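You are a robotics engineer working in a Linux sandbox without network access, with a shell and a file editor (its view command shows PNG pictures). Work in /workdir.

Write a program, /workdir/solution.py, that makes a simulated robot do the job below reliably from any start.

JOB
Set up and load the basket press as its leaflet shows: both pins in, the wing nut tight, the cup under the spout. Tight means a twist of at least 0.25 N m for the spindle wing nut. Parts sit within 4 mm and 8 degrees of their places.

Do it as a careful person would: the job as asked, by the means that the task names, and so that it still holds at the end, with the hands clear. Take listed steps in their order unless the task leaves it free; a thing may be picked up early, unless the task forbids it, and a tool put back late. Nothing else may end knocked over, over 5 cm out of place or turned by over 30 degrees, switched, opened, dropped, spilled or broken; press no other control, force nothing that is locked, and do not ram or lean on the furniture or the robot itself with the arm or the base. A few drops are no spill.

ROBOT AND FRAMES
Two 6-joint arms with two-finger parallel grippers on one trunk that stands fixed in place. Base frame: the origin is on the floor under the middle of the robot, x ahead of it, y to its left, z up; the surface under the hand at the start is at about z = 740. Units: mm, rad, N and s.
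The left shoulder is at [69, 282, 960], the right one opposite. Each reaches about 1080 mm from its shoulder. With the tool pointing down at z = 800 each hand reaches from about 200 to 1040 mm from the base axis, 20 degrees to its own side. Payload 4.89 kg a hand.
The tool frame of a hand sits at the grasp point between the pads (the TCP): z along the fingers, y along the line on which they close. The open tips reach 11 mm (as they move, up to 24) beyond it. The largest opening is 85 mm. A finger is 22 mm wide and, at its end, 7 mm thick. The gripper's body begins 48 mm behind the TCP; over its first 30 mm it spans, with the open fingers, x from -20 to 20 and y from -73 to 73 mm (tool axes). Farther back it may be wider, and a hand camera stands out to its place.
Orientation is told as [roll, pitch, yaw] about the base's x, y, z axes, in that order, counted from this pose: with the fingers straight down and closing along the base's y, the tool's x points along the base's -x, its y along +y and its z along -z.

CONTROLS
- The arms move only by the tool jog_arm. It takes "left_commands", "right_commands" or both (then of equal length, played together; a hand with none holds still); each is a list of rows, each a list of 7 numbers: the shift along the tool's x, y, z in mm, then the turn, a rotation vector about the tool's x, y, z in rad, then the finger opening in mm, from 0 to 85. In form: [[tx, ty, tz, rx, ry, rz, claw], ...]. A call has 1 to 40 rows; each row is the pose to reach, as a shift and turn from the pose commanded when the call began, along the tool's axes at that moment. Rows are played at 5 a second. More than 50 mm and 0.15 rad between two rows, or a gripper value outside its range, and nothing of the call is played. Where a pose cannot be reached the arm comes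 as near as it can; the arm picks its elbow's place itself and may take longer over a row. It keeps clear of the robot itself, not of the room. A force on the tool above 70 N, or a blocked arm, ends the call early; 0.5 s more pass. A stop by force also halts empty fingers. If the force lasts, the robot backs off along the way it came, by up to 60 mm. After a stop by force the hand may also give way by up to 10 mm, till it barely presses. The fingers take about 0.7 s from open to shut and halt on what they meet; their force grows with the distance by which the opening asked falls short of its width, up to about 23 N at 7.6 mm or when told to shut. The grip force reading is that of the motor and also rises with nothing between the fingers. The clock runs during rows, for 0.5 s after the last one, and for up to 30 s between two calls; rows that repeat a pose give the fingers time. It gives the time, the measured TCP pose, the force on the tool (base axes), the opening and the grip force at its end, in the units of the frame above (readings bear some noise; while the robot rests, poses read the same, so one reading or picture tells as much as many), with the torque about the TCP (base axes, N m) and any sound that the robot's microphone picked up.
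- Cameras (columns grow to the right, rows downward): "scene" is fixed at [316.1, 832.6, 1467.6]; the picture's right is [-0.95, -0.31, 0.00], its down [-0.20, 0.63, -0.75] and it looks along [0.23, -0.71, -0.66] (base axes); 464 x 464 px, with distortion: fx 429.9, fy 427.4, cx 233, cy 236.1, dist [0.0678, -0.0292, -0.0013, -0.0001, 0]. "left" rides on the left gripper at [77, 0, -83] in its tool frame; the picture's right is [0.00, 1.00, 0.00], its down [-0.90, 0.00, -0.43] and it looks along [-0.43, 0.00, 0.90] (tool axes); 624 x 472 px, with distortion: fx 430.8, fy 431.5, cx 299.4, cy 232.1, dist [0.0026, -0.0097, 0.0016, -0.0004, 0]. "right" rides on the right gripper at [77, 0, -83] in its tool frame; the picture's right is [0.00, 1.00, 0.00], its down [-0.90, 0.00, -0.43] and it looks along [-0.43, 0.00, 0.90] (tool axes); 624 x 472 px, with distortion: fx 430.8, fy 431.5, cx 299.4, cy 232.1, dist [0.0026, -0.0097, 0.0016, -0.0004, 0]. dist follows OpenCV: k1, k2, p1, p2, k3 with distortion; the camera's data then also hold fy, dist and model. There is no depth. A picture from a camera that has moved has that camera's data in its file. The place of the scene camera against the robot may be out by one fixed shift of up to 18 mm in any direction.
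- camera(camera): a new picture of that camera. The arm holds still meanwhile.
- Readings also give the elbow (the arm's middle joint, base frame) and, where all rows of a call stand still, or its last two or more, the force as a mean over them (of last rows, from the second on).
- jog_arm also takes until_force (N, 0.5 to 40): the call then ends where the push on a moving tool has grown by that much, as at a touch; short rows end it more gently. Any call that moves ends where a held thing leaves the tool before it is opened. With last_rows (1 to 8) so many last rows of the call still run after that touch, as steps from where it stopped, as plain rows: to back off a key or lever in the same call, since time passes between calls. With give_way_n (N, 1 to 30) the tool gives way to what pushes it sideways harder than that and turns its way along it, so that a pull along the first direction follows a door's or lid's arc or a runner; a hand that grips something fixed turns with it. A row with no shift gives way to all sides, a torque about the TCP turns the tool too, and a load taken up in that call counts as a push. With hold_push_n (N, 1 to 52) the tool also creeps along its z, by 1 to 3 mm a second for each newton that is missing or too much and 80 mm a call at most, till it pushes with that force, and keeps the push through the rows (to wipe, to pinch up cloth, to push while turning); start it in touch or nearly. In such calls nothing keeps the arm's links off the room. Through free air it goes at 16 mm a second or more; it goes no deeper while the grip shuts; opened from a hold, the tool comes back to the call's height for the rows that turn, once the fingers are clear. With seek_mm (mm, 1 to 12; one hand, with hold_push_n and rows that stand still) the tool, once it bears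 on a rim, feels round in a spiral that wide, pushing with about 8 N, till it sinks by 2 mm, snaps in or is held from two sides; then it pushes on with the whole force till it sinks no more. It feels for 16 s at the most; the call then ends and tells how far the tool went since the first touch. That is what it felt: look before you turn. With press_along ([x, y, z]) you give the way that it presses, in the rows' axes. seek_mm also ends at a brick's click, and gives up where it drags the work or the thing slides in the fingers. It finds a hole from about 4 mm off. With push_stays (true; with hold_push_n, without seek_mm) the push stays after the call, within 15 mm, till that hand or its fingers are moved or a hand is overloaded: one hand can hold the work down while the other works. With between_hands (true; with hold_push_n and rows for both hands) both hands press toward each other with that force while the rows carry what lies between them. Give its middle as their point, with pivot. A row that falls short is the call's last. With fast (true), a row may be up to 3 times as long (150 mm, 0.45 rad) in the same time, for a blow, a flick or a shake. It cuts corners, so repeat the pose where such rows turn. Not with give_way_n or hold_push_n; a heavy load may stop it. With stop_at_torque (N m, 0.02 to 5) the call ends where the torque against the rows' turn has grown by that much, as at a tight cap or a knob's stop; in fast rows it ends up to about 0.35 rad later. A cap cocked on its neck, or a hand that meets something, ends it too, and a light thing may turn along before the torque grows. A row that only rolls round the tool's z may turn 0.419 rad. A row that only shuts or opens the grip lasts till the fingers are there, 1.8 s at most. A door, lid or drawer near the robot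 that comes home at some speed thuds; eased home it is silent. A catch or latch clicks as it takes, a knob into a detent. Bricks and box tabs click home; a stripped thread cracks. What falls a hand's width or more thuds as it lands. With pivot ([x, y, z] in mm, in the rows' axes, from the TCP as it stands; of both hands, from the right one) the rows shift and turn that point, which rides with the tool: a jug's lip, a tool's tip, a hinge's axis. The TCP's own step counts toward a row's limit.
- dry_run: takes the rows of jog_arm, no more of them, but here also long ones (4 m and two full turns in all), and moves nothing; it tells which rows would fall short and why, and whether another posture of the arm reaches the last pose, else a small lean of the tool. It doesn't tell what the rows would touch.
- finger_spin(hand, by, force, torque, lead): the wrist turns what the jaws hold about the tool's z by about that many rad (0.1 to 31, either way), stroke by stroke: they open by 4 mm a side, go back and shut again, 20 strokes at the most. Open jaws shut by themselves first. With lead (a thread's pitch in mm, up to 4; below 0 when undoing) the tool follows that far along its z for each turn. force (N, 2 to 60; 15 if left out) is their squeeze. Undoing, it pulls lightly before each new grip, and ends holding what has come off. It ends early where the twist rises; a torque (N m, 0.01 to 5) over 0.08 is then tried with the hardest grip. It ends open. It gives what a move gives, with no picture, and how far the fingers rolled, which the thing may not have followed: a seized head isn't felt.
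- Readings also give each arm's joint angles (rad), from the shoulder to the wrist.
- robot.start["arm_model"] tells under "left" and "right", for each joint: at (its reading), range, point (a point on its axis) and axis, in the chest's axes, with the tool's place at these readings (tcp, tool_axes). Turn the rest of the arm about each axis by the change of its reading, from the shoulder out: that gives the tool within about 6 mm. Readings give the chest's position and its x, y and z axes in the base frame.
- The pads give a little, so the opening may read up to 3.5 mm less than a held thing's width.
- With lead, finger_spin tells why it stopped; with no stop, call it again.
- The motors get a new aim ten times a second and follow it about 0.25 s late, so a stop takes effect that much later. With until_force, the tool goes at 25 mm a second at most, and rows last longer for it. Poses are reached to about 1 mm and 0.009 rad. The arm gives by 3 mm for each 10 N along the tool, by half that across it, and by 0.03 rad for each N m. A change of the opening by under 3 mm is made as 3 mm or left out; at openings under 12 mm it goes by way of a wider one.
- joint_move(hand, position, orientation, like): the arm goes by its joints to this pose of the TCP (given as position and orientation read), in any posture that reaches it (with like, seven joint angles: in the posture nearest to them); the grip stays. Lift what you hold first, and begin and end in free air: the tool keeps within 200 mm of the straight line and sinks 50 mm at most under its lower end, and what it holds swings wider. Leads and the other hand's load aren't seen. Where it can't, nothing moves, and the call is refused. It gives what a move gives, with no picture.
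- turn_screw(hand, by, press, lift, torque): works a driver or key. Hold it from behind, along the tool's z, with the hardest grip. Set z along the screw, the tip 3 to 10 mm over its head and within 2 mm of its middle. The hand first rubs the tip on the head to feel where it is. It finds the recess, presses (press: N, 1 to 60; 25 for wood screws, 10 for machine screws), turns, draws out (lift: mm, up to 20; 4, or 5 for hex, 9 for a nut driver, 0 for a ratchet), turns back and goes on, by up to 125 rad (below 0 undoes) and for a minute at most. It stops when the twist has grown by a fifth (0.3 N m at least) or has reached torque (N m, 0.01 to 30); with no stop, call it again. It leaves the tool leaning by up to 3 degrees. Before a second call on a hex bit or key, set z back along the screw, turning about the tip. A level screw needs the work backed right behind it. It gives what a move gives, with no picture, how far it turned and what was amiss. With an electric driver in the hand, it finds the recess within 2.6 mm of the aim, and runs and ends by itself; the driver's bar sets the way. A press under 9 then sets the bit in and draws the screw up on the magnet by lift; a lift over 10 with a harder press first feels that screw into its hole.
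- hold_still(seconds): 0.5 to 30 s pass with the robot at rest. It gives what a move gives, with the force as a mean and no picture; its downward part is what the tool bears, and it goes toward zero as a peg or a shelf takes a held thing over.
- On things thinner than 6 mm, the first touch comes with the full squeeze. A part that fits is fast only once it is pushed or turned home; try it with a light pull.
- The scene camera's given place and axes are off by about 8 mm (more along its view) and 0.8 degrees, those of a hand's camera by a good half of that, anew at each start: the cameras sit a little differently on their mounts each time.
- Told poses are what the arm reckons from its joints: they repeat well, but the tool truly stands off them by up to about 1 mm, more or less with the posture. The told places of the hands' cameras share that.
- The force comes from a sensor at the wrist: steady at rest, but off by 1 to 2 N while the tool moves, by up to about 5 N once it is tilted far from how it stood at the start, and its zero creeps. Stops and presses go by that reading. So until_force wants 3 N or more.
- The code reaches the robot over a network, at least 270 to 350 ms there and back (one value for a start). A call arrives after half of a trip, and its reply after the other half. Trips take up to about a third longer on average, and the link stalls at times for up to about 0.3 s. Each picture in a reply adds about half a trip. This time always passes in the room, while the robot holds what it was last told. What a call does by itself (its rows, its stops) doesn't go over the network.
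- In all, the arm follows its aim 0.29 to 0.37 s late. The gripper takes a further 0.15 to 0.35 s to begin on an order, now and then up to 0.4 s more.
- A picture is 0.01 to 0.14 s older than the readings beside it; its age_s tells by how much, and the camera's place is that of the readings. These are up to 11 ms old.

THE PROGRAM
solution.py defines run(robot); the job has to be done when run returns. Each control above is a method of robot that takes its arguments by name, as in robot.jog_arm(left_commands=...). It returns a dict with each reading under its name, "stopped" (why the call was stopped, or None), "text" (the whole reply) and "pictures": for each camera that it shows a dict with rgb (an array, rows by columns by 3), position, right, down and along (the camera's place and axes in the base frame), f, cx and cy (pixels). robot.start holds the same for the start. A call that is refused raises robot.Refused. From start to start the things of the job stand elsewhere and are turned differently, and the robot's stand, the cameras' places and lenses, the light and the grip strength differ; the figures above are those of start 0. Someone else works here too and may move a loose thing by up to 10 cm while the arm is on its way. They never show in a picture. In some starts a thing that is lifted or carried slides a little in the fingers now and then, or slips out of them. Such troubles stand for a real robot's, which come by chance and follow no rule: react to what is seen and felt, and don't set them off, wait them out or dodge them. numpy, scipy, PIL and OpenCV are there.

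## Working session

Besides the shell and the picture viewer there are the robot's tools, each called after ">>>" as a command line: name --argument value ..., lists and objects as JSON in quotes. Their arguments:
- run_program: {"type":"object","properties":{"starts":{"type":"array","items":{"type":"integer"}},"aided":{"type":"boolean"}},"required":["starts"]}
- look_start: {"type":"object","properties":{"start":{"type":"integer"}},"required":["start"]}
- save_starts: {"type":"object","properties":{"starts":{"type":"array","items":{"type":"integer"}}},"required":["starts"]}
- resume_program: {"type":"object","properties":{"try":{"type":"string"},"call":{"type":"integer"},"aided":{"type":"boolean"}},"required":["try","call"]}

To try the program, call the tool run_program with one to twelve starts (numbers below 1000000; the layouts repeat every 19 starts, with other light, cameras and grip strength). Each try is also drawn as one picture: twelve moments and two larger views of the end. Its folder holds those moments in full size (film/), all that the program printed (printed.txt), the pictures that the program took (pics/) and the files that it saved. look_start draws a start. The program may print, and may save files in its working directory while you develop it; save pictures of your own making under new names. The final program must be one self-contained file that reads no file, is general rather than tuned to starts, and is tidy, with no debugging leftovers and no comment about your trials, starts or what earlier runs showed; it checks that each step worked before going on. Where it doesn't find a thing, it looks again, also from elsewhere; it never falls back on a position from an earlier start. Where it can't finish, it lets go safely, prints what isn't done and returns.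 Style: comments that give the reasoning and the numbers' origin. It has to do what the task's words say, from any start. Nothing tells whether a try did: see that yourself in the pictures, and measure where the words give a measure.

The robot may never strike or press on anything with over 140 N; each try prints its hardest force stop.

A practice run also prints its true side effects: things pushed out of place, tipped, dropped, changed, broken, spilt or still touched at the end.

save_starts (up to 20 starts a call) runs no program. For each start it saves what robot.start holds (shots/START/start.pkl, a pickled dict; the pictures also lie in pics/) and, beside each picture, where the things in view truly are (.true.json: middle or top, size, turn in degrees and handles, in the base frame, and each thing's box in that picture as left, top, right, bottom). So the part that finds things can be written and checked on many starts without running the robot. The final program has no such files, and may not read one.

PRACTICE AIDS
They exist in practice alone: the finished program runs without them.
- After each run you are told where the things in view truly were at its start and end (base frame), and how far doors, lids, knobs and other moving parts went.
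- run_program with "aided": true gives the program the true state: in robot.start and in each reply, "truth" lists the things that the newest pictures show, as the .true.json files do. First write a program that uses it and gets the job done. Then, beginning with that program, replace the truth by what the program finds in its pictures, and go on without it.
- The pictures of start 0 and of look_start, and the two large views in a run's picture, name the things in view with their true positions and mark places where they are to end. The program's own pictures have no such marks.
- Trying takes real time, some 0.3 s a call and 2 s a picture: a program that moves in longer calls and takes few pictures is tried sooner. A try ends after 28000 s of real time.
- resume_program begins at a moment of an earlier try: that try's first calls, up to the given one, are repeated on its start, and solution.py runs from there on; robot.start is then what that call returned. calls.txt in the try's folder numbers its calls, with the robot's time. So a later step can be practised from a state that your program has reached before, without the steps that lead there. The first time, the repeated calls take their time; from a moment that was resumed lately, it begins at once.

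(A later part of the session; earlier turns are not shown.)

```bash
cd /workdir; cat src/a_geom.py src/b_shape.py src/c_kit.py
```

```text
import contextlib
import copy
import functools
import heapq
import itertools

import cv2
import numpy as np
from scipy import ndimage
from scipy.spatial.distance import cdist
from scipy.spatial.transform import Rotation

# --------------------------------------------------------------------------------------
# Poses: 4 x 4 matrices, mm and rad.
# --------------------------------------------------------------------------------------
X, Y, UP = np.eye(3)
TOOL_DOWN = np.diag([-1.0, 1.0, -1.0, 1.0])  # the tool's axes at roll = pitch = yaw = 0


def pose(position=(0, 0, 0), turn=(0, 0, 0)):
    """A pose from a position and a rotation vector."""
    T = np.eye(4)
    T[:3, :3] = cv2.Rodrigues(np.array(turn, float))[0]
    T[:3, 3] = position
    return T


def flat(x=0.0, y=0.0, z=0.0, yaw=0.0):
    """An upright pose."""
    return pose((x, y, z), (0, 0, yaw))


def inv(T):
    out = np.eye(4)
    out[:3, :3] = T[:3, :3].T
    out[:3, 3] = -T[:3, :3].T @ T[:3, 3]
    return out


def apply(T, points):
    return np.asarray(points, float) @ T[:3, :3].T + T[:3, 3]


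def shifted(T, by):
    """The pose moved along the base's axes."""
    out = T.copy()
    out[:3, 3] += by
    return out


def turn_of(T):
    return Rotation.from_matrix(T[:3, :3]).as_rotvec()


def twist_of(T):
    return np.r_[T[:3, 3], turn_of(T)]


def yaw_of(T):
    return np.arctan2(T[1, 0] - T[0, 1], T[0, 0] + T[1, 1])


def tilt_of(T):
    return np.arccos(np.clip(T[2, 2], -1, 1))


def wrap(angle, period=2 * np.pi):
    return (angle + period / 2) % period - period / 2


def unit(v):
    v = np.asarray(v, float)
    return v / np.maximum(np.linalg.norm(v, axis=-1, keepdims=True), 1e-9)


def level(heading):
    return np.array([np.cos(heading), np.sin(heading), 0])


def gap(A, B):
    """Distance and angle between two poses."""
    D = inv(A) @ B
    return np.linalg.norm(D[:3, 3]), np.linalg.norm(turn_of(D))


def between(A, B, share):
    """The pose part of the way from A to B: straight line, steady turn."""
    D = inv(A) @ B
    return A @ pose(D[:3, 3] * share, turn_of(D) * share)


def steps(A, B, step):
    """Poses from A on to B, at most step mm and 0.12 rad apart."""
    distance, angle = gap(A, B)
    count = int(max(distance / step, angle / 0.12)) + 1
    return [between(A, B, (k + 1) / count) for k in range(count)]


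# --------------------------------------------------------------------------------------
# Shapes: every thing is a few upright solids, which give both its edges and its bulk.
# --------------------------------------------------------------------------------------
def arc(radius, start, end, centre=(0, 0), count=12):
    angles = np.linspace(start, end, count)
    return np.c_[np.cos(angles), np.sin(angles)] * radius + centre


def disc(radius, x=0.0, y=0.0):
    count = int(np.clip(1.5 * radius, 20, 72))
    return arc(radius, 0, 2 * np.pi, (x, y), count + 1)[:-1]


def box(x0, x1, y0, y1):
    return np.array([(x0, y0), (x1, y0), (x1, y1), (x0, y1)], float)


def turned(outline, angle):
    c, s = np.cos(angle), np.sin(angle)
    return outline @ np.array([[c, s], [-s, c]])


def inset(outline, by):
    """The outline with every side moved inward."""
    along = unit(np.roll(outline, -1, 0) - outline)
    before = np.roll(along, 1, 0)
    corner = (along + before) / (1 + (along * before).sum(1))[:, None]
    return outline + by * corner[:, ::-1] * (-1, 1)


class Solid:
    """An outline (counter-clockwise) drawn upward through levels, perhaps with a hole.

    A level is a height, or a height and how far the outline is drawn in there.
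    edges names the edges that show in a picture: t(op), b(ottom), s(ides).
    """

    def __init__(self, outline, *levels, hole=None, edges="tbs"):
        self.outline, self.hole, self.edges = outline, hole, edges
        self.levels = [z if isinstance(z, tuple) else (z, 0.0) for z in levels]
        self.corners = np.array([(*xy, z) for z, by in self.levels for xy in inset(outline, by)])

    def edge_rows(self, step):
        """Per edge point: place, direction, and the normals of the two faces that meet there."""
        rows = []

        def add(starts, ends, face_a, face_b):
            for a, b, first, second in zip(starts, ends, face_a, face_b):
                count = max(1, int(np.linalg.norm(b - a) / step + 0.37))
                for share in (np.arange(count) + 0.5) / count:
                    rows.append((*(a + share * (b - a)), *unit(b - a), *first, *second))

        for loop in (self.outline, self.hole):
            if loop is None:
                continue
            outer = loop is self.outline
            rings = [np.c_[inset(loop, by) if outer else loop[::-1], np.full(len(loop), z)]
                     for z, by in self.levels]
            cap = np.tile(UP, (len(loop), 1))
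            faces = [unit(np.cross(np.roll(low, -1, 0) - low, high - low))
                     for low, high in zip(rings, rings[1:])]
            for k, (ring, below, above) in enumerate(zip(rings, [-cap] + faces, faces + [cap])):
                place = "b" if k == 0 else "t" if k == len(faces) else "s"
                if place in self.edges and (outer or place == "t"):
                    add(ring, np.roll(ring, -1, 0), below, above)
            if outer and "s" in self.edges:
                for low, high, face in zip(rings, rings[1:], faces):
                    add(low, high, face, np.roll(face, 1, 0))
        return rows


class Shape:
    PAD = 30.0  # the distance maps reach this far round the shape

    def __init__(self, *solids, step=2.0, cell=0.5, by_hue=False):
        self.solids, self.cell, self.by_hue = solids, cell, by_hue
        rows = np.array([row for solid in solids for row in solid.edge_rows(step)]).reshape(-1, 12)
        self.points, self.along, self.face_a, self.face_b = np.split(rows, 4, axis=1)
        self.corners = np.vstack([solid.corners for solid in solids])
        self.sharp = (self.face_a * self.face_b).sum(1) < 0.6  # faces over 53 degrees apart

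        # The bulk: one slab between each two levels, as a map of distances to its outline.
        slabs = [(inset(s.outline, max(a[1], b[1])), s.hole, a[0], b[0])
                 for s in solids for a, b in zip(s.levels, s.levels[1:])]
        self.bottoms, self.tops = np.array([slab[2:] for slab in slabs], float).T
        self.low, self.high = self.corners.min(0), self.corners.max(0)
        self.middle = (self.low + self.high) / 2
        self.radius = np.linalg.norm(self.high - self.low) / 2
        self.origin = self.low[:2] - self.PAD
        size = np.ceil((self.high[:2] + self.PAD - self.origin) / cell).astype(int)
        self.maps = np.empty((*size, len(slabs)), np.float32)
        for k, (outline, hole, _, _) in enumerate(slabs):
            mask = np.zeros(size[::-1], np.uint8)
            for loop, value in ((outline, 1), (hole, 0)):
                if loop is not None:
                    cells = np.round((loop - self.origin) / cell * 16).astype(np.int32)
                    cv2.fillPoly(mask, [cells], value, shift=4)
            outside, inside = (cv2.distanceTransform(m, cv2.DIST_L2, cv2.DIST_MASK_PRECISE)
                               for m in (1 - mask, mask))
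            self.maps[..., k] = (outside - np.maximum(inside - 1, 0)).T * cell
        # For sight lines: a bit per slab, by place and by height. The slabs are shrunk a
        # little so that an edge does not hide itself.
        bits = 1 << np.arange(len(slabs))
        heights = np.arange(self.low[2], self.high[2] + cell, cell)[:, None]
        self.place_bits = (self.maps < -0.5 * cell) @ bits
        self.height_bits = ((heights >= self.bottoms) & (heights <= self.tops)) @ bits
        self.height_bits[[0, -1]] = 0

    def grounded(self, T):
        """The pose moved up or down till the shape stands on z = 0."""
        return shifted(T, -apply(T, self.corners)[:, 2].min() * UP)

    def distance(self, points):
        """Distance of points (in the shape's frame) from the bulk; below 0 inside."""
        cells = np.round((points[:, :2] - self.origin) / self.cell).astype(int)
        held = np.clip(cells, 0, np.array(self.maps.shape[:2]) - 1)
        side = self.maps[held[:, 0], held[:, 1]] + np.hypot(*(cells - held).T)[:, None] * self.cell
        height = np.maximum(self.bottoms - points[:, 2:], points[:, 2:] - self.tops)
        outside = np.hypot(np.maximum(side, 0), np.maximum(height, 0))
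        return (outside + np.minimum(np.maximum(side, height), 0)).min(1)

    def hides(self, points, eye):
        """Which points the bulk hides from the eye (all in the shape's frame)."""
        length = np.linalg.norm(eye - points, axis=1)
        way = unit(eye - points) + 1e-9
        near, far = (self.low - points) / way, (self.high - points) / way
        enter = np.maximum(np.minimum(near, far).max(1), 2 * self.cell)
        leave = np.minimum(np.maximum(near, far).min(1), length)
        hidden = enter < leave
        if hidden.any():
            enter, leave = enter[hidden, None], leave[hidden, None]
            along = np.minimum(enter + np.arange(0, (leave - enter).max(), 2 * self.cell), leave)
            samples = points[hidden, None] + way[hidden, None] * along[..., None]
            x, y, z = np.moveaxis((samples - (*self.origin, self.low[2])) / self.cell + 0.5, -1, 0).astype(int)
            hidden[hidden] = (self.place_bits[x, y] & self.height_bits.take(z, mode="clip")).any(1)
        return hidden

    def seen_from(self, eye):
        """Indices of the edge points that show: creases, and the outlines of round faces."""
        way = eye - self.points
        a, b = (way * self.face_a).sum(1) > 0, (way * self.face_b).sum(1) > 0
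        index = np.flatnonzero(np.where(self.sharp, a | b, a != b))
        return index[~self.hides(self.points[index], eye)]


# --------------------------------------------------------------------------------------
# The kit, in mm. The sizes were measured by fitting these shapes to close pictures.
# The press's frame lies on the table under the spindle, with x away from the spout.
# --------------------------------------------------------------------------------------
TABLE = 740.0  # the table's height in the base frame, as the task gives it
BASE_TOP, FLOOR, POST_TOP, SPINDLE_TOP = 6.0, 65.5, 111.5, 196.0
POST_Y, CUP_X, CUP_LEVEL = 77.0, -116.6, 8.0
HALF_HEIGHT, BAG_HEIGHT, BOARD_HEIGHT, BLOCK_HEIGHT, PLATE_HEIGHT = 72.0, 52.0, 14.0, 26.0, 22.0
BLACK_LUG_TOP, SILVER_LUG_TOP = 53.5, 61.0
PIN_SHAFT, PIN_HEAD = 32.0, 17.5
RIM = FLOOR + HALF_HEIGHT

PRESS = Shape(
    Solid(box(-146.4, 92.3, -104, 104), 0, BASE_TOP, edges="t"),
    *(Solid(disc(5.4, x, y), BASE_TOP, 11, edges="t") for x in (-135.9, 80.2) for y in (-93, 93)),
    Solid(disc(27.7, -116.9), BASE_TOP, 7.4, hole=disc(24.2, -116.9), edges="t"),
    Solid(np.vstack([arc(72, -2.93, 2.93, count=68), arc(68.9, 2.93, -2.93, count=68)]),
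          FLOOR, 74.6, edges="t"),
    Solid(disc(72), FLOOR - 3, FLOOR, edges=""),
    Solid(box(-101.6, -68, -14.6, 14.6), FLOOR - 3, 72, edges="t"),
    *(Solid(disc(7.5, 0, y), BASE_TOP, POST_TOP, hole=disc(3.35, 0, y), edges="ts")
      for y in (-POST_Y, POST_Y)),
    Solid(disc(6.9), FLOOR, SPINDLE_TOP - 4, (SPINDLE_TOP + 0.3, 1.8), edges="ts"),
    step=3.0)


def basket_half(lug_top):
    """Ten staves, two hoops, two lugs; x runs from the basket's axis to the middle stave gap."""
    staves = [Solid(turned(box(53.6, 58.9, -6.55, 6.55), (k - 4.5) * np.pi / 10), 0, 71.6, edges="ts")
              for k in range(10)]
    hoop = np.vstack([arc(60.3, -1.53, 1.53, count=40), arc(58.6, 1.53, -1.53, count=40)])
    lugs = [Solid(disc(8.1, 0, y), lug_top - 6.7, lug_top, hole=disc(3.45, 0, y), edges="tb")
            for y in (-POST_Y, POST_Y)]
    return Shape(*staves, Solid(hoop, 10.4, 24.4, edges="tb"), Solid(hoop, 47.3, 61.3, edges="tb"), *lugs)


def mirrored(half_outline):
    """A whole outline from its half with y >= 0."""
    upper = np.array(half_outline, float)
    return np.vstack([upper[:-1], upper[:0:-1] * (1, -1)])


# The cloth shines grey toward its outline, so that only the hue shows where a bag ends.
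BAG = Shape(Solid(
    mirrored([(50, 0), (49.2, 8.3), (47, 16.8), (43.4, 24.8), (38, 32.2), (31.3, 39), (23.2, 44.1), (15.4, 46.6),
              (8.7, 46.8), (4.3, 43.4), (2.1, 37.1), (1.2, 28), (0.7, 19), (1.4, 12.8), (4.4, 7.7), (7.4, 3.7),
              (8.4, 0)]),
    (0, 8), (3, 4), (9, 0.9), 22, (41, 0.6), (46.5, 2.6), (50, 5.3), (BAG_HEIGHT, 8)), step=3.0, by_hue=True)
BOARD = Shape(Solid(np.vstack([arc(50.2, -1.553, 1.553, count=40), arc(8.6, 1.466, -1.466, count=10)]),
                    0, BOARD_HEIGHT))
BLOCK = Shape(Solid(box(-36.2, 36.2, -10.4, 10.4), 0.3, BLOCK_HEIGHT - 0.3))
PLATE = Shape(Solid(disc(33.9), 0, 8.2, hole=disc(7.9), edges="tb"),
              Solid(disc(16), 8.2, PLATE_HEIGHT, hole=disc(7.9)))
NUT = Shape(Solid(disc(14.2), 0, 22, hole=disc(7.4)),
            Solid(box(13.3, 29.6, -3.8, 3.8), 4.7, 22.8), Solid(box(-29.6, -13.3, -3.8, 3.8), 4.7, 22.8))
CUP = Shape(Solid(disc(24), (0, 2.8), (14, 1.9), (28, 0.9), 41.5, hole=disc(22.5)))
PIN = Shape(Solid(disc(6.9), 0.3, PIN_HEAD - 0.8, (PIN_HEAD - 0.2, 0.45)),
            Solid(disc(2.9), (-PIN_SHAFT, 1.5), 5 - PIN_SHAFT, 0, edges="bs"), step=1.5, cell=0.25)
PIN_BLOCK = Shape(Solid(box(-45, 0, -18, 18), 0, 22, hole=disc(3.8, -25), edges="t"),
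                  Solid(box(0, 45, -18, 18), 0, 22, hole=disc(3.8, 25), edges="t"))
# A leaflet's easel, drawn lying on its side: a panel that leans back by 30 degrees, a foot
# plate, and the room between them, where its struts stand.
EASEL = Shape(Solid(np.array([(0, 0), (3, 0), (152, 264), (150, 265)], float), -210, 210),
              Solid(box(0, 193, 0, 2), -210, 210),
              Solid(np.array([(3, 0), (193, 0), (151, 262)], float), -195, 195, edges=""), step=8, cell=1.0)
```

```bash
cd /workdir; cat src/d_vision.py; cat src/e_find.py
```

```text
# --------------------------------------------------------------------------------------
# Seeing: a shape's pose is fitted to the edges in pictures.
# --------------------------------------------------------------------------------------
EDGE_FLOOR = 4.0  # grey levels per pixel: a weaker slope is grain or a soft shadow
HUE_WEIGHTS = (50, 0, 150)  # turn a tint into about as many grey levels


def tint(colour):
    """Brightness, redness and blueness as logarithms, so that light and cast only add to them."""
    red, green, blue = np.moveaxis(np.log(np.maximum(colour, 0) + 8.0), -1, 0)
    return np.stack([(red + green + blue) / 3, red - green, blue - green], -1)


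class Lens:
    """What a hand's told poses are off by, and how its camera sees the table.

    offset: how the camera truly sits on its mount. zeros: what each joint's reading is off by.
    """

    def __init__(self):
        self.offset, self.zeros, self.wood = np.eye(4), np.zeros(6), np.zeros(3)

    def correction(self, screws):
        """From told to true poses, in a posture whose joints move the hand by these screws."""
        twist = screws @ self.zeros
        return pose(twist[:3], twist[3:])


class View:
    """A picture, its camera, and the robot's own parts that stand in it."""

    def __init__(self, picture, lens, screws, blockers=()):
        self.lens, self.screws, self.blockers = lens, screws, list(blockers)
        self.image = cv2.GaussianBlur(np.asarray(picture["rgb"], np.float32), (0, 0), 0.7)
        self.size = np.array(self.image.shape[1::-1])
        self.focal = np.array([picture["f"], picture.get("fy", picture["f"])], float)
        self.centre = np.array([picture["cx"], picture["cy"]], float)
        self.bend = np.array(picture.get("dist", np.zeros(5)), float)
        u, _, vt = np.linalg.svd(np.array([picture[axis] for axis in ("right", "down", "along")], float).T)
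        self.told = np.eye(4)
        self.told[:3, :3], self.told[:3, 3] = u @ vt, picture["position"]

    @property
    def pose(self):
        return self.lens.correction(self.screws) @ self.told @ self.lens.offset

    @property
    def eye(self):
        return self.pose[:3, 3]

    def coarser(self, times):
        """This view with pixels that are so many times as wide."""
        view = copy.copy(self)
        view.image = cv2.resize(self.image, None, fx=1 / times, fy=1 / times, interpolation=cv2.INTER_AREA)
        view.size = np.array(view.image.shape[1::-1])
        view.focal, view.centre = self.focal / times, (self.centre + 0.5) / times - 0.5
        return view

    def project(self, points):
        local = apply(inv(self.pose), points)
        depth = np.maximum(local[..., 2], 1e-3)
        x, y = local[..., 0] / depth, local[..., 1] / depth
        r2 = np.minimum(x * x + y * y, 1.5)  # the lens model folds back far outside the picture
        k1, k2, p1, p2, k3 = self.bend
        radial = 1 + r2 * (k1 + r2 * (k2 + r2 * k3))
        inside = r2 < 1.5
        bent = np.stack([x * radial + inside * (2 * p1 * x * y + p2 * (r2 + 2 * x * x)),
                         y * radial + inside * (p1 * (r2 + 2 * y * y) + 2 * p2 * x * y)], -1)
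        return bent * self.focal + self.centre

    def frames(self, pixels, border=3):
        return ((pixels > border) & (pixels < self.size - 1 - border)).all(-1)

    def shows(self, points, others=()):
        """Which points lie in the picture and behind none of the (shape, pose) pairs."""
        shown = self.frames(self.project(points))
        for shape, T in self.blockers + list(others):
            if shown.any():
                back = inv(T)
                shown[shown] = ~shape.hides(apply(back, points[shown]), apply(back, self.eye))
        return shown

    def open_pixels(self, others=()):
        """A mask of the picture without its border, the fingers and the given (shape, pose) pairs."""
        mask = np.pad(np.ones(self.size[::-1] - 2, np.uint8), 1)
        for shape, T in self.blockers + list(others):
            for solid in shape.solids:
                corners = apply(T, solid.corners[::len(solid.corners) // 150 + 1])
                rods = np.linspace(corners[:, None], corners[None], 5).reshape(-1, 3)
                ahead = rods[apply(inv(self.pose), rods)[:, 2] > 10]
                if len(ahead):
                    pixels = np.clip(self.project(ahead), -2e4, 2e4).astype(np.int32)
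                    cv2.fillConvexPoly(mask, cv2.convexHull(pixels), 0)
        return cv2.erode(mask, np.ones((7, 7), np.uint8))

    def tints(self, points):
        """The tints at rows of points, against the table's."""
        return tint(self.sample(self.project(points))) - self.lens.wood

    def sample(self, pixels):
        return cv2.remap(self.image, pixels.astype(np.float32), None, cv2.INTER_CUBIC,
                         borderMode=cv2.BORDER_REPLICATE)


class Edges:
    """A shape's edge points in one view, with the picture's slope across each of them."""
    STEP = 0.5  # pixels

    def __init__(self, view, shape, T, reach, others=()):
        index = shape.seen_from(apply(inv(T), view.eye))
        index = index[::len(index) // 900 + 1]
        points = apply(T, shape.points[index])
        pixels = view.project(points)
        along = view.project(points + shape.along[index] @ T[:3, :3].T) - pixels
        camera = view.pose
        local = apply(inv(camera), points)
        scale = view.focal[0] / np.maximum(local[:, 2], 1)
        # An edge that points at the camera says nothing.
        keep = view.shows(points, others) & (np.linalg.norm(along, axis=1) > 0.2 * scale)
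        self.points, self.count = points[keep], int(keep.sum())
        pixels, along, local = pixels[keep], unit(along[keep]), local[keep]
        across = along[:, ::-1] * (1, -1)
        # How many pixels the edge moves across itself for 1 mm along each base axis.
        lean = -(across * local[:, :2]).sum(1) / local[:, 2]
        self.pull = np.c_[across, lean] @ camera[:3, :3].T * scale[keep, None]
        self.offsets = np.arange(-reach, reach + self.STEP / 2, self.STEP)
        self.slope = np.zeros((self.count, len(self.offsets)))
        if self.count:
            spots = np.arange(-reach - self.STEP, reach + 1.5 * self.STEP, self.STEP)
            line = pixels[:, None] + across[:, None] * spots[:, None]
            colours = sum(view.sample(line + k * along[:, None]) for k in (-1, 0, 1)) / 3
            if shape.by_hue:
                colours = tint(colours) * HUE_WEIGHTS
            self.slope = np.linalg.norm(colours[:, 2:] - colours[:, :-2], axis=2)
        self.peaks = np.zeros(self.slope.shape, bool)
        middle = self.slope[:, 1:-1]
        self.peaks[:, 1:-1] = (middle >= self.slope[:, :-2]) & (middle > self.slope[:, 2:]) & (middle > EDGE_FLOOR)
        self.strength = self.peaks * self.slope ** 2 / (self.slope ** 2 + (2.5 * EDGE_FLOOR) ** 2)

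    def jacobian(self, frame):
        """Pixels across each edge per shift and turn of the shape along the axes of a frame."""
        return np.hstack([self.pull @ frame[:3, :3],
                          np.cross(self.points - frame[:3, 3], self.pull) @ frame[:3, :3]])

    def nearest(self, width):
        """Offset (pixels) and strength of the likeliest edge at each point."""
        best = (self.strength * np.exp(-0.5 * (self.offsets / width) ** 2)).argmax(1)
        k, rows = np.clip(best, 1, len(self.offsets) - 2), np.arange(self.count)
        a, b, c = (self.slope[rows, k + i] for i in (-1, 0, 1))
        fine = np.clip(0.5 * (a - c) / np.minimum(a - 2 * b + c, -1e-6), -1, 1)
        return self.offsets[k] + fine * self.STEP, self.strength[rows, best]


def nudged(T, frame, twist):
    """The pose shifted and turned along the axes of a frame."""
    return frame @ pose(twist[:3], twist[3:]) @ inv(frame) @ T


def robust_solve(jacobian, offsets, weights, width, spread, drift=0.0):
    """Least squares that ignores offsets far over width; spread and drift are the prior."""
    step = np.zeros(jacobian.shape[1])
    for _ in range(6):
        # Neighbouring points share their errors, so each counts a quarter.
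        w = 0.25 * weights / (1 + ((offsets - jacobian @ step) / width) ** 2) ** 2
        step = np.linalg.solve(jacobian.T @ (jacobian * w[:, None]) + np.diag(spread ** -2.0),
                               jacobian.T @ (w * offsets) - drift / spread ** 2)
    return step


def coarse_search(edges, frame, spread):
    """The twist within about two spreads that lays most of the shape on edges."""
    jacobian = np.vstack([e.jacobian(frame) for e in edges])
    strength = np.vstack([e.strength for e in edges])
    thin = len(jacobian) // 400 + 1
    jacobian, strength = jacobian[::thin], strength[::thin]
    rng, rows = np.random.default_rng(0), np.arange(len(jacobian))
    tries = np.zeros((1, 6))
    for scatter, blur in ((1.0, 2.5), (0.4, 2.0), (0.2, 1.3), (0.08, 0.9)):
        soft = ndimage.gaussian_filter1d(strength, blur / Edges.STEP, axis=1, mode="constant")
        soft = np.minimum(soft * 2.5 * blur / Edges.STEP, 1)
        soft[:, [0, -1]] = 0
        tries = np.vstack([tries, tries[rng.integers(len(tries), size=2000)]
                           + rng.normal(size=(2000, 6)) * spread * scatter])
        cells = np.rint((tries @ jacobian.T - edges[0].offsets[0]) / Edges.STEP).astype(int)
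        scores = soft[rows, np.clip(cells, 0, soft.shape[1] - 1)].mean(1)
        tries = tries[np.argsort(0.002 * ((tries / spread) ** 2).sum(1) - scores)[:25]]
    return tries[0]


def fit(shape, guess, views, spread, others=(), axes=None):
    """The shape's pose near a guess, and the share of its edges that the pictures bear out.

    spread: how far off the guess may be (3 x mm, 3 x rad) along the axes of the pose
    `axes`, or else along the base's axes through the shape's middle.
    """
    spread = np.array(spread, float)
    frame = pose(apply(guess, shape.middle)) if axes is None else axes
    if shape.by_hue:  # hue is grainy and cloth is lumpy: a pixel need not be finer than 0.9 mm
        views = [view.coarser(max(1.0, 0.9 * view.focal[0] / np.linalg.norm(view.eye - frame[:3, 3]))) for view in views]
    edges = [Edges(view, shape, guess, 1, others) for view in views]
    views = [view for view, e in zip(views, edges) if e.count >= 12]
    if not views:
        return guess, 0.0
    swing = np.concatenate([np.linalg.norm(e.jacobian(frame) * spread, axis=1) for e in edges if e.count])
    reach = float(np.clip(np.ceil(2.5 * np.percentile(swing, 80)), 4, 45))
    twist = coarse_search([Edges(view, shape, guess, reach, others) for view in views], frame, spread)
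    for reach in (4, 3, 2.5, 2.5):
        edges = [Edges(view, shape, nudged(guess, frame, twist), reach, others) for view in views]
        offsets, weights = np.hstack([e.nearest(reach / 2) for e in edges])
        twist = twist + robust_solve(np.vstack([e.jacobian(frame) for e in edges]), offsets, weights,
                                     reach / 2.5, spread, twist)
    support = (weights * np.exp(-0.5 * offsets ** 2)).sum() / max(len(offsets), 12)
    return nudged(guess, frame, twist), float(support)


def calibrate(press, views, doubts):
    """Fit the press's pose and each hand's errors together; returns the pose and its support.

    Each view is first matched on its own, as far as doubt mm away. That finds the right edges
    even while the camera is still far off.
    """
    lenses = list(dict.fromkeys(view.lens for view in views))
    # The press stands level on the table. A camera is off by some 5 mm and half a degree, and
    # a joint by the 1.5 mrad that make a millimetre at the tool.
    spread = np.array([50, 50, 0.3, 1e-5, 1e-5, 1] + ([5, 5, 8] + [0.01] * 3 + [0.0015] * 6) * len(lenses))
    for doubt in doubts:
        frame, blocks, found = pose(apply(press, PRESS.middle)), [], []
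        for view in views:
            seen = fit(PRESS, press, [view], [doubt] * 3 + [doubt / 600] * 3)[0] if doubt else press
            edges, slip = Edges(view, PRESS, seen, 2.5), inv(frame) @ seen @ inv(press) @ frame
            block = np.zeros((edges.count, len(spread)))
            block[:, :6] = edges.jacobian(frame)
            column = 6 + 12 * lenses.index(view.lens)
            block[:, column:column + 12] = -np.c_[edges.jacobian(view.pose), edges.jacobian(np.eye(4)) @ view.screws]
            offsets, weights = edges.nearest(1.25)
            blocks.append(block)
            found.append((offsets + block[:, :6] @ twist_of(slip), weights * np.exp(-0.5 * offsets ** 2)))
        offsets, weights = np.hstack(found)
        drift = np.concatenate([(0, 0, press[2, 3] - TABLE, 0, 0, 0)]
                               + [np.r_[twist_of(lens.offset), lens.zeros] for lens in lenses])
        step = robust_solve(np.vstack(blocks), offsets, weights, 1.5 + 1.5 * doubt, spread, drift)
        press = nudged(press, frame, step[:6])
        for lens, change in zip(lenses, step[6:].reshape(-1, 12)):
            lens.offset, lens.zeros = lens.offset @ pose(change[:3], change[3:6]), lens.zeros + change[6:]
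    return press, float(weights.sum() / max(len(weights), 12))


# --------------------------------------------------------------------------------------
# Finding: the pictures are laid out as maps of level planes, and each kind's outline is
# slid and turned over the maps of the heights at which its edges lie.
# --------------------------------------------------------------------------------------
class Rest:
    """A shape as it lies on the table with one of its directions down, and its edges from above."""

    def __init__(self, shape, down, period, cell):
        self.period = period if abs(down[2]) == 1 else 2 * np.pi
        self.pose = shape.grounded(pose(turn=unit(np.cross(UP, down) + 1e-9 * X) * np.arccos(-down[2])))
        seen = shape.seen_from(apply(inv(self.pose), 3000 * UP))
        points, along = apply(self.pose, shape.points[seen]), shape.along[seen] @ self.pose[:3, :3].T
        points[:, 2] = np.round(points[:, 2] / (3 * cell)) * 3 * cell
        share = (points[:, 2] == points[:, 2:]).mean(1)
        keep = (np.abs(along[:, 2]) < 0.5) & (share > 0.1)  # level edges, at the main heights
        self.points, self.headings = points[keep], np.arctan2(along[keep, 1], along[keep, 0])


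class Kind:
    """A sort of thing: its shape, its colours, and how often it repeats in a turn (0: it is round).

    patches: points on it, with the tint that they show against the table's and its scatter.
    falls: the other directions of its frame that may point down after a fall.
    bar: the least quality of a find. True ones have 0.4 to 0.75, look-alikes up to 0.4.
    """

    def __init__(self, name, shape, patches, repeats=1, down=-UP, falls=(), cell=2.0, bar=0.39):
        self.name, self.shape, self.patches = name, shape, patches
        self.repeats, self.cell, self.bar = repeats, cell, bar
        self.rests = [Rest(shape, unit(way), repeats and 2 * np.pi / repeats, cell) for way in (down, *falls)]
        self.rest = self.rests[0].pose

    def upright(self, T):
        return tilt_of(T @ inv(self.rest)) < 0.25

    def likeness(self, poses, views, masks):
        """From 0 to 1 for each pose: how well the colours there suit this kind."""
        poses, patches, result = np.array(poses), self.patches, 1.0
        if not self.upright(poses[0]):  # only points within the body still show its colour
            patches = [(patches[0][0] - 5 * UP, *patches[0][1:])]
        for spots, middle, scatter in patches:
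            points = np.einsum("nij,kj->nki", poses[:, :3, :3], spots) + poses[:, None, :3, 3]
            total, count = 0.03, 0.1  # what no view shows is in doubt
            for view, mask in zip(views, masks):
                seen = cv2.remap(mask, view.project(points).astype(np.float32), None, cv2.INTER_NEAREST)
                misfit = (((view.tints(points) - middle) / scatter) ** 2).sum(2)
                total, count = total + (seen / (1 + misfit / 12) ** 2).mean(1), count + seen.mean(1)
            result = result * total / count
        return result ** (1 / len(patches))


def ring(radius, z, sweep=np.pi, y=0.0, count=10):
    return np.c_[arc(radius, -sweep, sweep, (0, y), count), np.full(count, z)]


def half_kind(name, lug_top, lug_tint):
    lugs = np.vstack([ring(5.8, lug_top, y=y) for y in (-POST_Y, POST_Y)])
    # With its hollow side down, a half leans on its lugs.
    return Kind(name, basket_half(lug_top), [(lugs, lug_tint, (0.2, 0.06, 0.06))],
                falls=(UP, X, (-1, 0, -0.2)), cell=3.0, bar=0.3)


# The tints are medians over hand pictures in many lights. Glossy things scatter widely.
GREY, GREY_SCATTER = (-0.18, 0.13), (0.05, 0.05)
BLACK_HALF = half_kind("black-hooped half", BLACK_LUG_TOP, (-0.35, -0.11, 0.11))
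SILVER_HALF = half_kind("silver-hooped half", SILVER_LUG_TOP, (0.55, -0.2, 0.17))
HALVES = (BLACK_HALF, SILVER_HALF)
MASH_BAG = Kind(
    "mash bag", BAG,
    [(ring(radius, BAG_HEIGHT, 1.1), (-0.3, 0.2, 0.27), (0.2, 0.07, 0.04)) for radius in (20, 36)],
    falls=(X, -X), cell=3.0, bar=0.15)
HALF_MOON = Kind(
    "half-moon board", BOARD, [(ring(30, BOARD_HEIGHT, 1.3), (0.45, -0.12, 0), (0.17, 0.06, 0.08))],
    falls=(X, -X), cell=3.0)
PRESS_BLOCK = Kind(
    "press block", BLOCK,
    [(np.linspace((-28, 0, 26), (28, 0, 26), 9), (-0.1, -0.05, 0.07), (0.4, 0.09, 0.06))]
    + [(np.linspace((-30, y, 0), (30, y, 0), 9), (-0.2, 0, 0), (0.4, 0.06, 0.06)) for y in (-30, 30)],
    repeats=2, falls=(Y, X))
THRUST_PLATE = Kind(
    "thrust plate", PLATE, [(ring(27, 8), (0.1, 0.38, 0.11), (0.35, 0.22, 0.05))], repeats=0, falls=(UP,))
WING_NUT = Kind(
    "wing nut", NUT, [(ring(11, 22), (-0.3, *GREY), (0.35, *GREY_SCATTER))],
    repeats=2, falls=(UP, Y, (0.33, 1, 0), (-0.33, 1, 0)))  # on its side it rocks from wing to wing
MUST_CUP = Kind(
    "cup", CUP, [(ring(12, 32), (0.2, *GREY), (0.3, *GREY_SCATTER))], repeats=0, falls=(UP, (1, 0, -0.068)))
BASKET_PIN = Kind(
    "pin", PIN,
    [(np.linspace((-2, -4, 9), (-2, 4, 9), 7), (0.2, 0, -0.45), (0.3, 0.1, 0.17)),
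     (np.linspace((0, 0, -24), (0, 0, -6), 7), (0.45, *GREY), (0.3, *GREY_SCATTER))],
    down=X, falls=(UP,))
PIN_HOLDER = Kind("pin block", PIN_BLOCK, [(ring(12, 22), (0.42, -0.1, -0.03), (0.17, 0.06, 0.08))], repeats=2)
THE_PRESS = Kind("press", PRESS, [(ring(40, FLOOR), (0.1, 0.4, 0.11), (0.4, 0.3, 0.08))], cell=5.0)
EASEL_REST = pose((-96.5, 0, 0), (np.pi / 2, 0, 0))


def best_turns(maps, points, values, cell, period):
    """Slide and turn points over the maps of their heights; per cell, the best sum and its yaw.

    values(yaw) gives the vector that each point is multiplied with.
    """
    radius = np.linalg.norm(points[:, :2], axis=1).max()
    half, turns = int(radius / cell) + 2, int(period * radius / (2 * cell)) + 1
    maps = {z: cv2.copyMakeBorder(field, *[half] * 4, cv2.BORDER_CONSTANT) for z, field in maps.items()}
    best, best_yaw = -np.inf, 0.0
    for yaw in np.arange(turns) * period / turns:
        cells, weights, score = np.rint(turned(points[:, :2], yaw) / cell).astype(int) + half, values(yaw), 0
        for z, field in maps.items():
            pattern, here = np.zeros((2 * half + 1, 2 * half + 1, *field.shape[2:]), np.float32), points[:, 2] == z
            np.add.at(pattern, tuple(cells[here].T), weights[here])
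            score = score + cv2.matchTemplate(field, pattern, cv2.TM_CCORR) / len(points)
        best, best_yaw = np.maximum(best, score), np.where(score > best, yaw, best_yaw)
    return best, best_yaw


class Chart:
    """Bird's-eye maps of the part of the table between two corners, made from several views."""

    def __init__(self, views, low, high, table, others=()):
        self.views, self.low, self.high, self.table, self.others = views, low, high, table, others
        self.masks = [view.open_pixels(others) for view in views]
        self.layers = {}

    def grid(self, cell, height=0.0):
        x, y = np.meshgrid(*(np.arange(self.low[k], self.high[k], cell) for k in (0, 1)), indexing="ij")
        return np.dstack([x, y, np.full(x.shape, self.table + height)])

    def laid_out(self, images, cell, height):
        """Each view's image on the plane at that height, and where on it the view has sight."""
        points = self.grid(cell, height)
        for view, image, mask in zip(self.views, images, self.masks):
            pixels = view.project(points).astype(np.float32)
            blur = 0.35 * cell * view.focal[0] / max(view.eye[2] - points[0, 0, 2], 100)
            yield (cv2.remap(cv2.GaussianBlur(image, (0, 0), blur), pixels, None, cv2.INTER_LINEAR),
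                   cv2.erode(cv2.remap(mask, pixels, None, cv2.INTER_NEAREST), None))

    def edges(self, cell, height):
        """Per cell the edge there, as a vector at twice its angle and at most 1 long."""
        if (cell, height) not in self.layers:
            total, count = 0, 0
            for colour, seen in self.laid_out([view.image for view in self.views], cell, height):
                x, y = (cv2.Sobel(colour, -1, *order, scale=1 / 8) for order in ((0, 1), (1, 0)))
                edge = np.dstack([(y * y - x * x).sum(2), -2 * (x * y).sum(2)])
                edge /= np.linalg.norm(edge, axis=2, keepdims=True) + (2.5 * EDGE_FLOOR) ** 2
                total, count = total + edge * seen[..., None], count + seen[..., None]
            self.layers[cell, height] = (total / np.maximum(count, 1)).astype(np.float32)
        return self.layers[cell, height]

    def matches(self, kind, rest):
        """Poses of a kind on the table that suit the edges and the colours, the likeliest first."""
        def doubled(yaw):
            return np.c_[np.cos(2 * (rest.headings + yaw)), np.sin(2 * (rest.headings + yaw))]

        maps = {z: self.edges(kind.cell, z) for z in set(rest.points[:, 2])}
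        best, yaws = best_turns(maps, rest.points, doubled, kind.cell, rest.period)
        peaks = np.nonzero((best == ndimage.maximum_filter(best, 3)) & (best > 0.08))
        poses = [flat(*place, yaw) @ rest.pose for place, yaw in zip(self.grid(kind.cell)[peaks], yaws[peaks])]
        if not poses:
            return []
        scores = best[peaks] * kind.likeness(poses, self.views, self.masks)
        return [poses[k] for k in np.argsort(-scores)[:300] if scores[k] > 0.15 * scores.max()]

    def find(self, kind, others, rests, tries=10):
        """(quality, pose) of what looks like a kind and overlaps none of the others, the best first."""
        found, spread = [], (1.5 * kind.cell, 1.5 * kind.cell, 0.01, 1e-5, 1e-5, 0.12)
        for rest in rests:
            tried = []
            for guess in self.matches(kind, rest):
                repeated = any(d < 10 and a < 0.3 for d, a in (gap(guess, T) for T in tried))
                if len(tried) < tries and not repeated and not overlaps(kind.shape, guess, others):
                    tried.append(guess)
                    T, support = fit(kind.shape, guess, self.views, spread, others)
                    found.append((support * kind.likeness([T], self.views, self.masks)[0] ** 0.5, T))
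        kept = []
        for quality, T in sorted(found, key=lambda pair: -pair[0]):
            if not overlaps(kind.shape, T, others + [(kind.shape, U) for _, U in kept]):
                kept.append((quality, T))
        return kept

    def easel(self):
        """The pose of an easel that covers white paper and has table round it, or None."""
        cell, images = 10.0, []
        for view in self.views:
            bright, red, blue = np.moveaxis(tint(view.image) - view.lens.wood, -1, 0)
            paper, warm = (bright > 0.1) & (red < -0.14) & (blue > 0.09), (red > -0.08) & (blue < 0.07)
            images.append(np.float32(paper - 2.0 * warm))
        spots = [(x, 0) for x in range(10, 190, 35)] + [(z * 150 / 265, z) for z in (40, 80, 120, 160, 200, 250)]
        on = [(x, z, y) for x, z in spots for y in range(-200, 201, 20)]
        beside = [(x, 0, y) for x in (-15, 208) for y in range(-200, 201, 20)]
        beside += [(x, z, y) for x, z in spots for y in (-225, 225)]
        points, signs = np.round(apply(EASEL_REST, on + beside)), np.repeat((1, -1), (len(on), len(beside)))
        maps = {z: np.clip(sum(votes * seen for votes, seen in self.laid_out(images, cell, z)), -1, 1)
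                for z in set(points[:, 2])}
        best, yaws = best_turns(maps, points, lambda yaw: signs, cell, 2 * np.pi)
        peak = np.unravel_index(best.argmax(), best.shape)
        if best[peak] < 0.18:  # the table round any patch that is hidden gives about 0.1
            return None
        # The paper does not tell front from back; the edges do.
        fits = [fit(EASEL, flat(*self.grid(cell)[peak], yaws[peak] + turn) @ EASEL_REST, self.views,
                    (10, 10, 0.01, 1e-5, 1e-5, 0.05), self.others) for turn in (0, np.pi)]
        return max(fits, key=lambda pair: pair[1])[0]

    def bare(self, parts, cell=4.0):
        """Places on the table, and the bare room round each once the given parts are gone."""
        places, odd, plain = self.grid(cell), 0, 0
        for view, (colour, seen) in zip(self.views, self.laid_out([view.image for view in self.views], cell, 0)):
            tints = tint(colour) - view.lens.wood
            slope = np.hypot(*np.gradient(tints[..., 0]))
            strange = (np.abs(tints[..., 1:]).max(2) > 0.09) | (slope > 0.1)
            odd, plain = odd + seen * strange, plain + seen * ~strange
        free = plain > odd
        for part in parts:  # with its shadow and what it hides
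            free |= np.linalg.norm((places - part.middle)[..., :2], axis=2) < part.shape.radius + 12
        return places, ndimage.distance_transform_edt(np.pad(free, 1))[1:-1, 1:-1] * cell


def overlaps(shape, T, others):
    """Whether a good part of the shape would lie in one of the (shape, pose) pairs, or the reverse."""
    def sunk(distances):
        return (distances < -1.5).mean() > 0.1 or (distances < 2).mean() > 0.5

    return any(sunk(a.distance(apply(D, b.points[::5])))
               for other, U in others
               if np.linalg.norm(apply(T, shape.middle) - apply(U, other.middle)) < shape.radius + other.radius
               for a, b, D in ((shape, other, inv(T) @ U), (other, shape, inv(U) @ T)))


def learn_wood(views, table):
    """Note each camera's tint of the table, which fills most of what it sees."""
    spots = np.array([(x, y, table) for x in range(400, 900, 10) for y in range(-450, 450, 10)])
    for lens in {view.lens for view in views}:
        seen = [view.sample(view.project(spots)[None])[0][view.shows(spots)] for view in views if view.lens is lens]
        lens.wood = tint(np.median(np.vstack(seen), 0))
```

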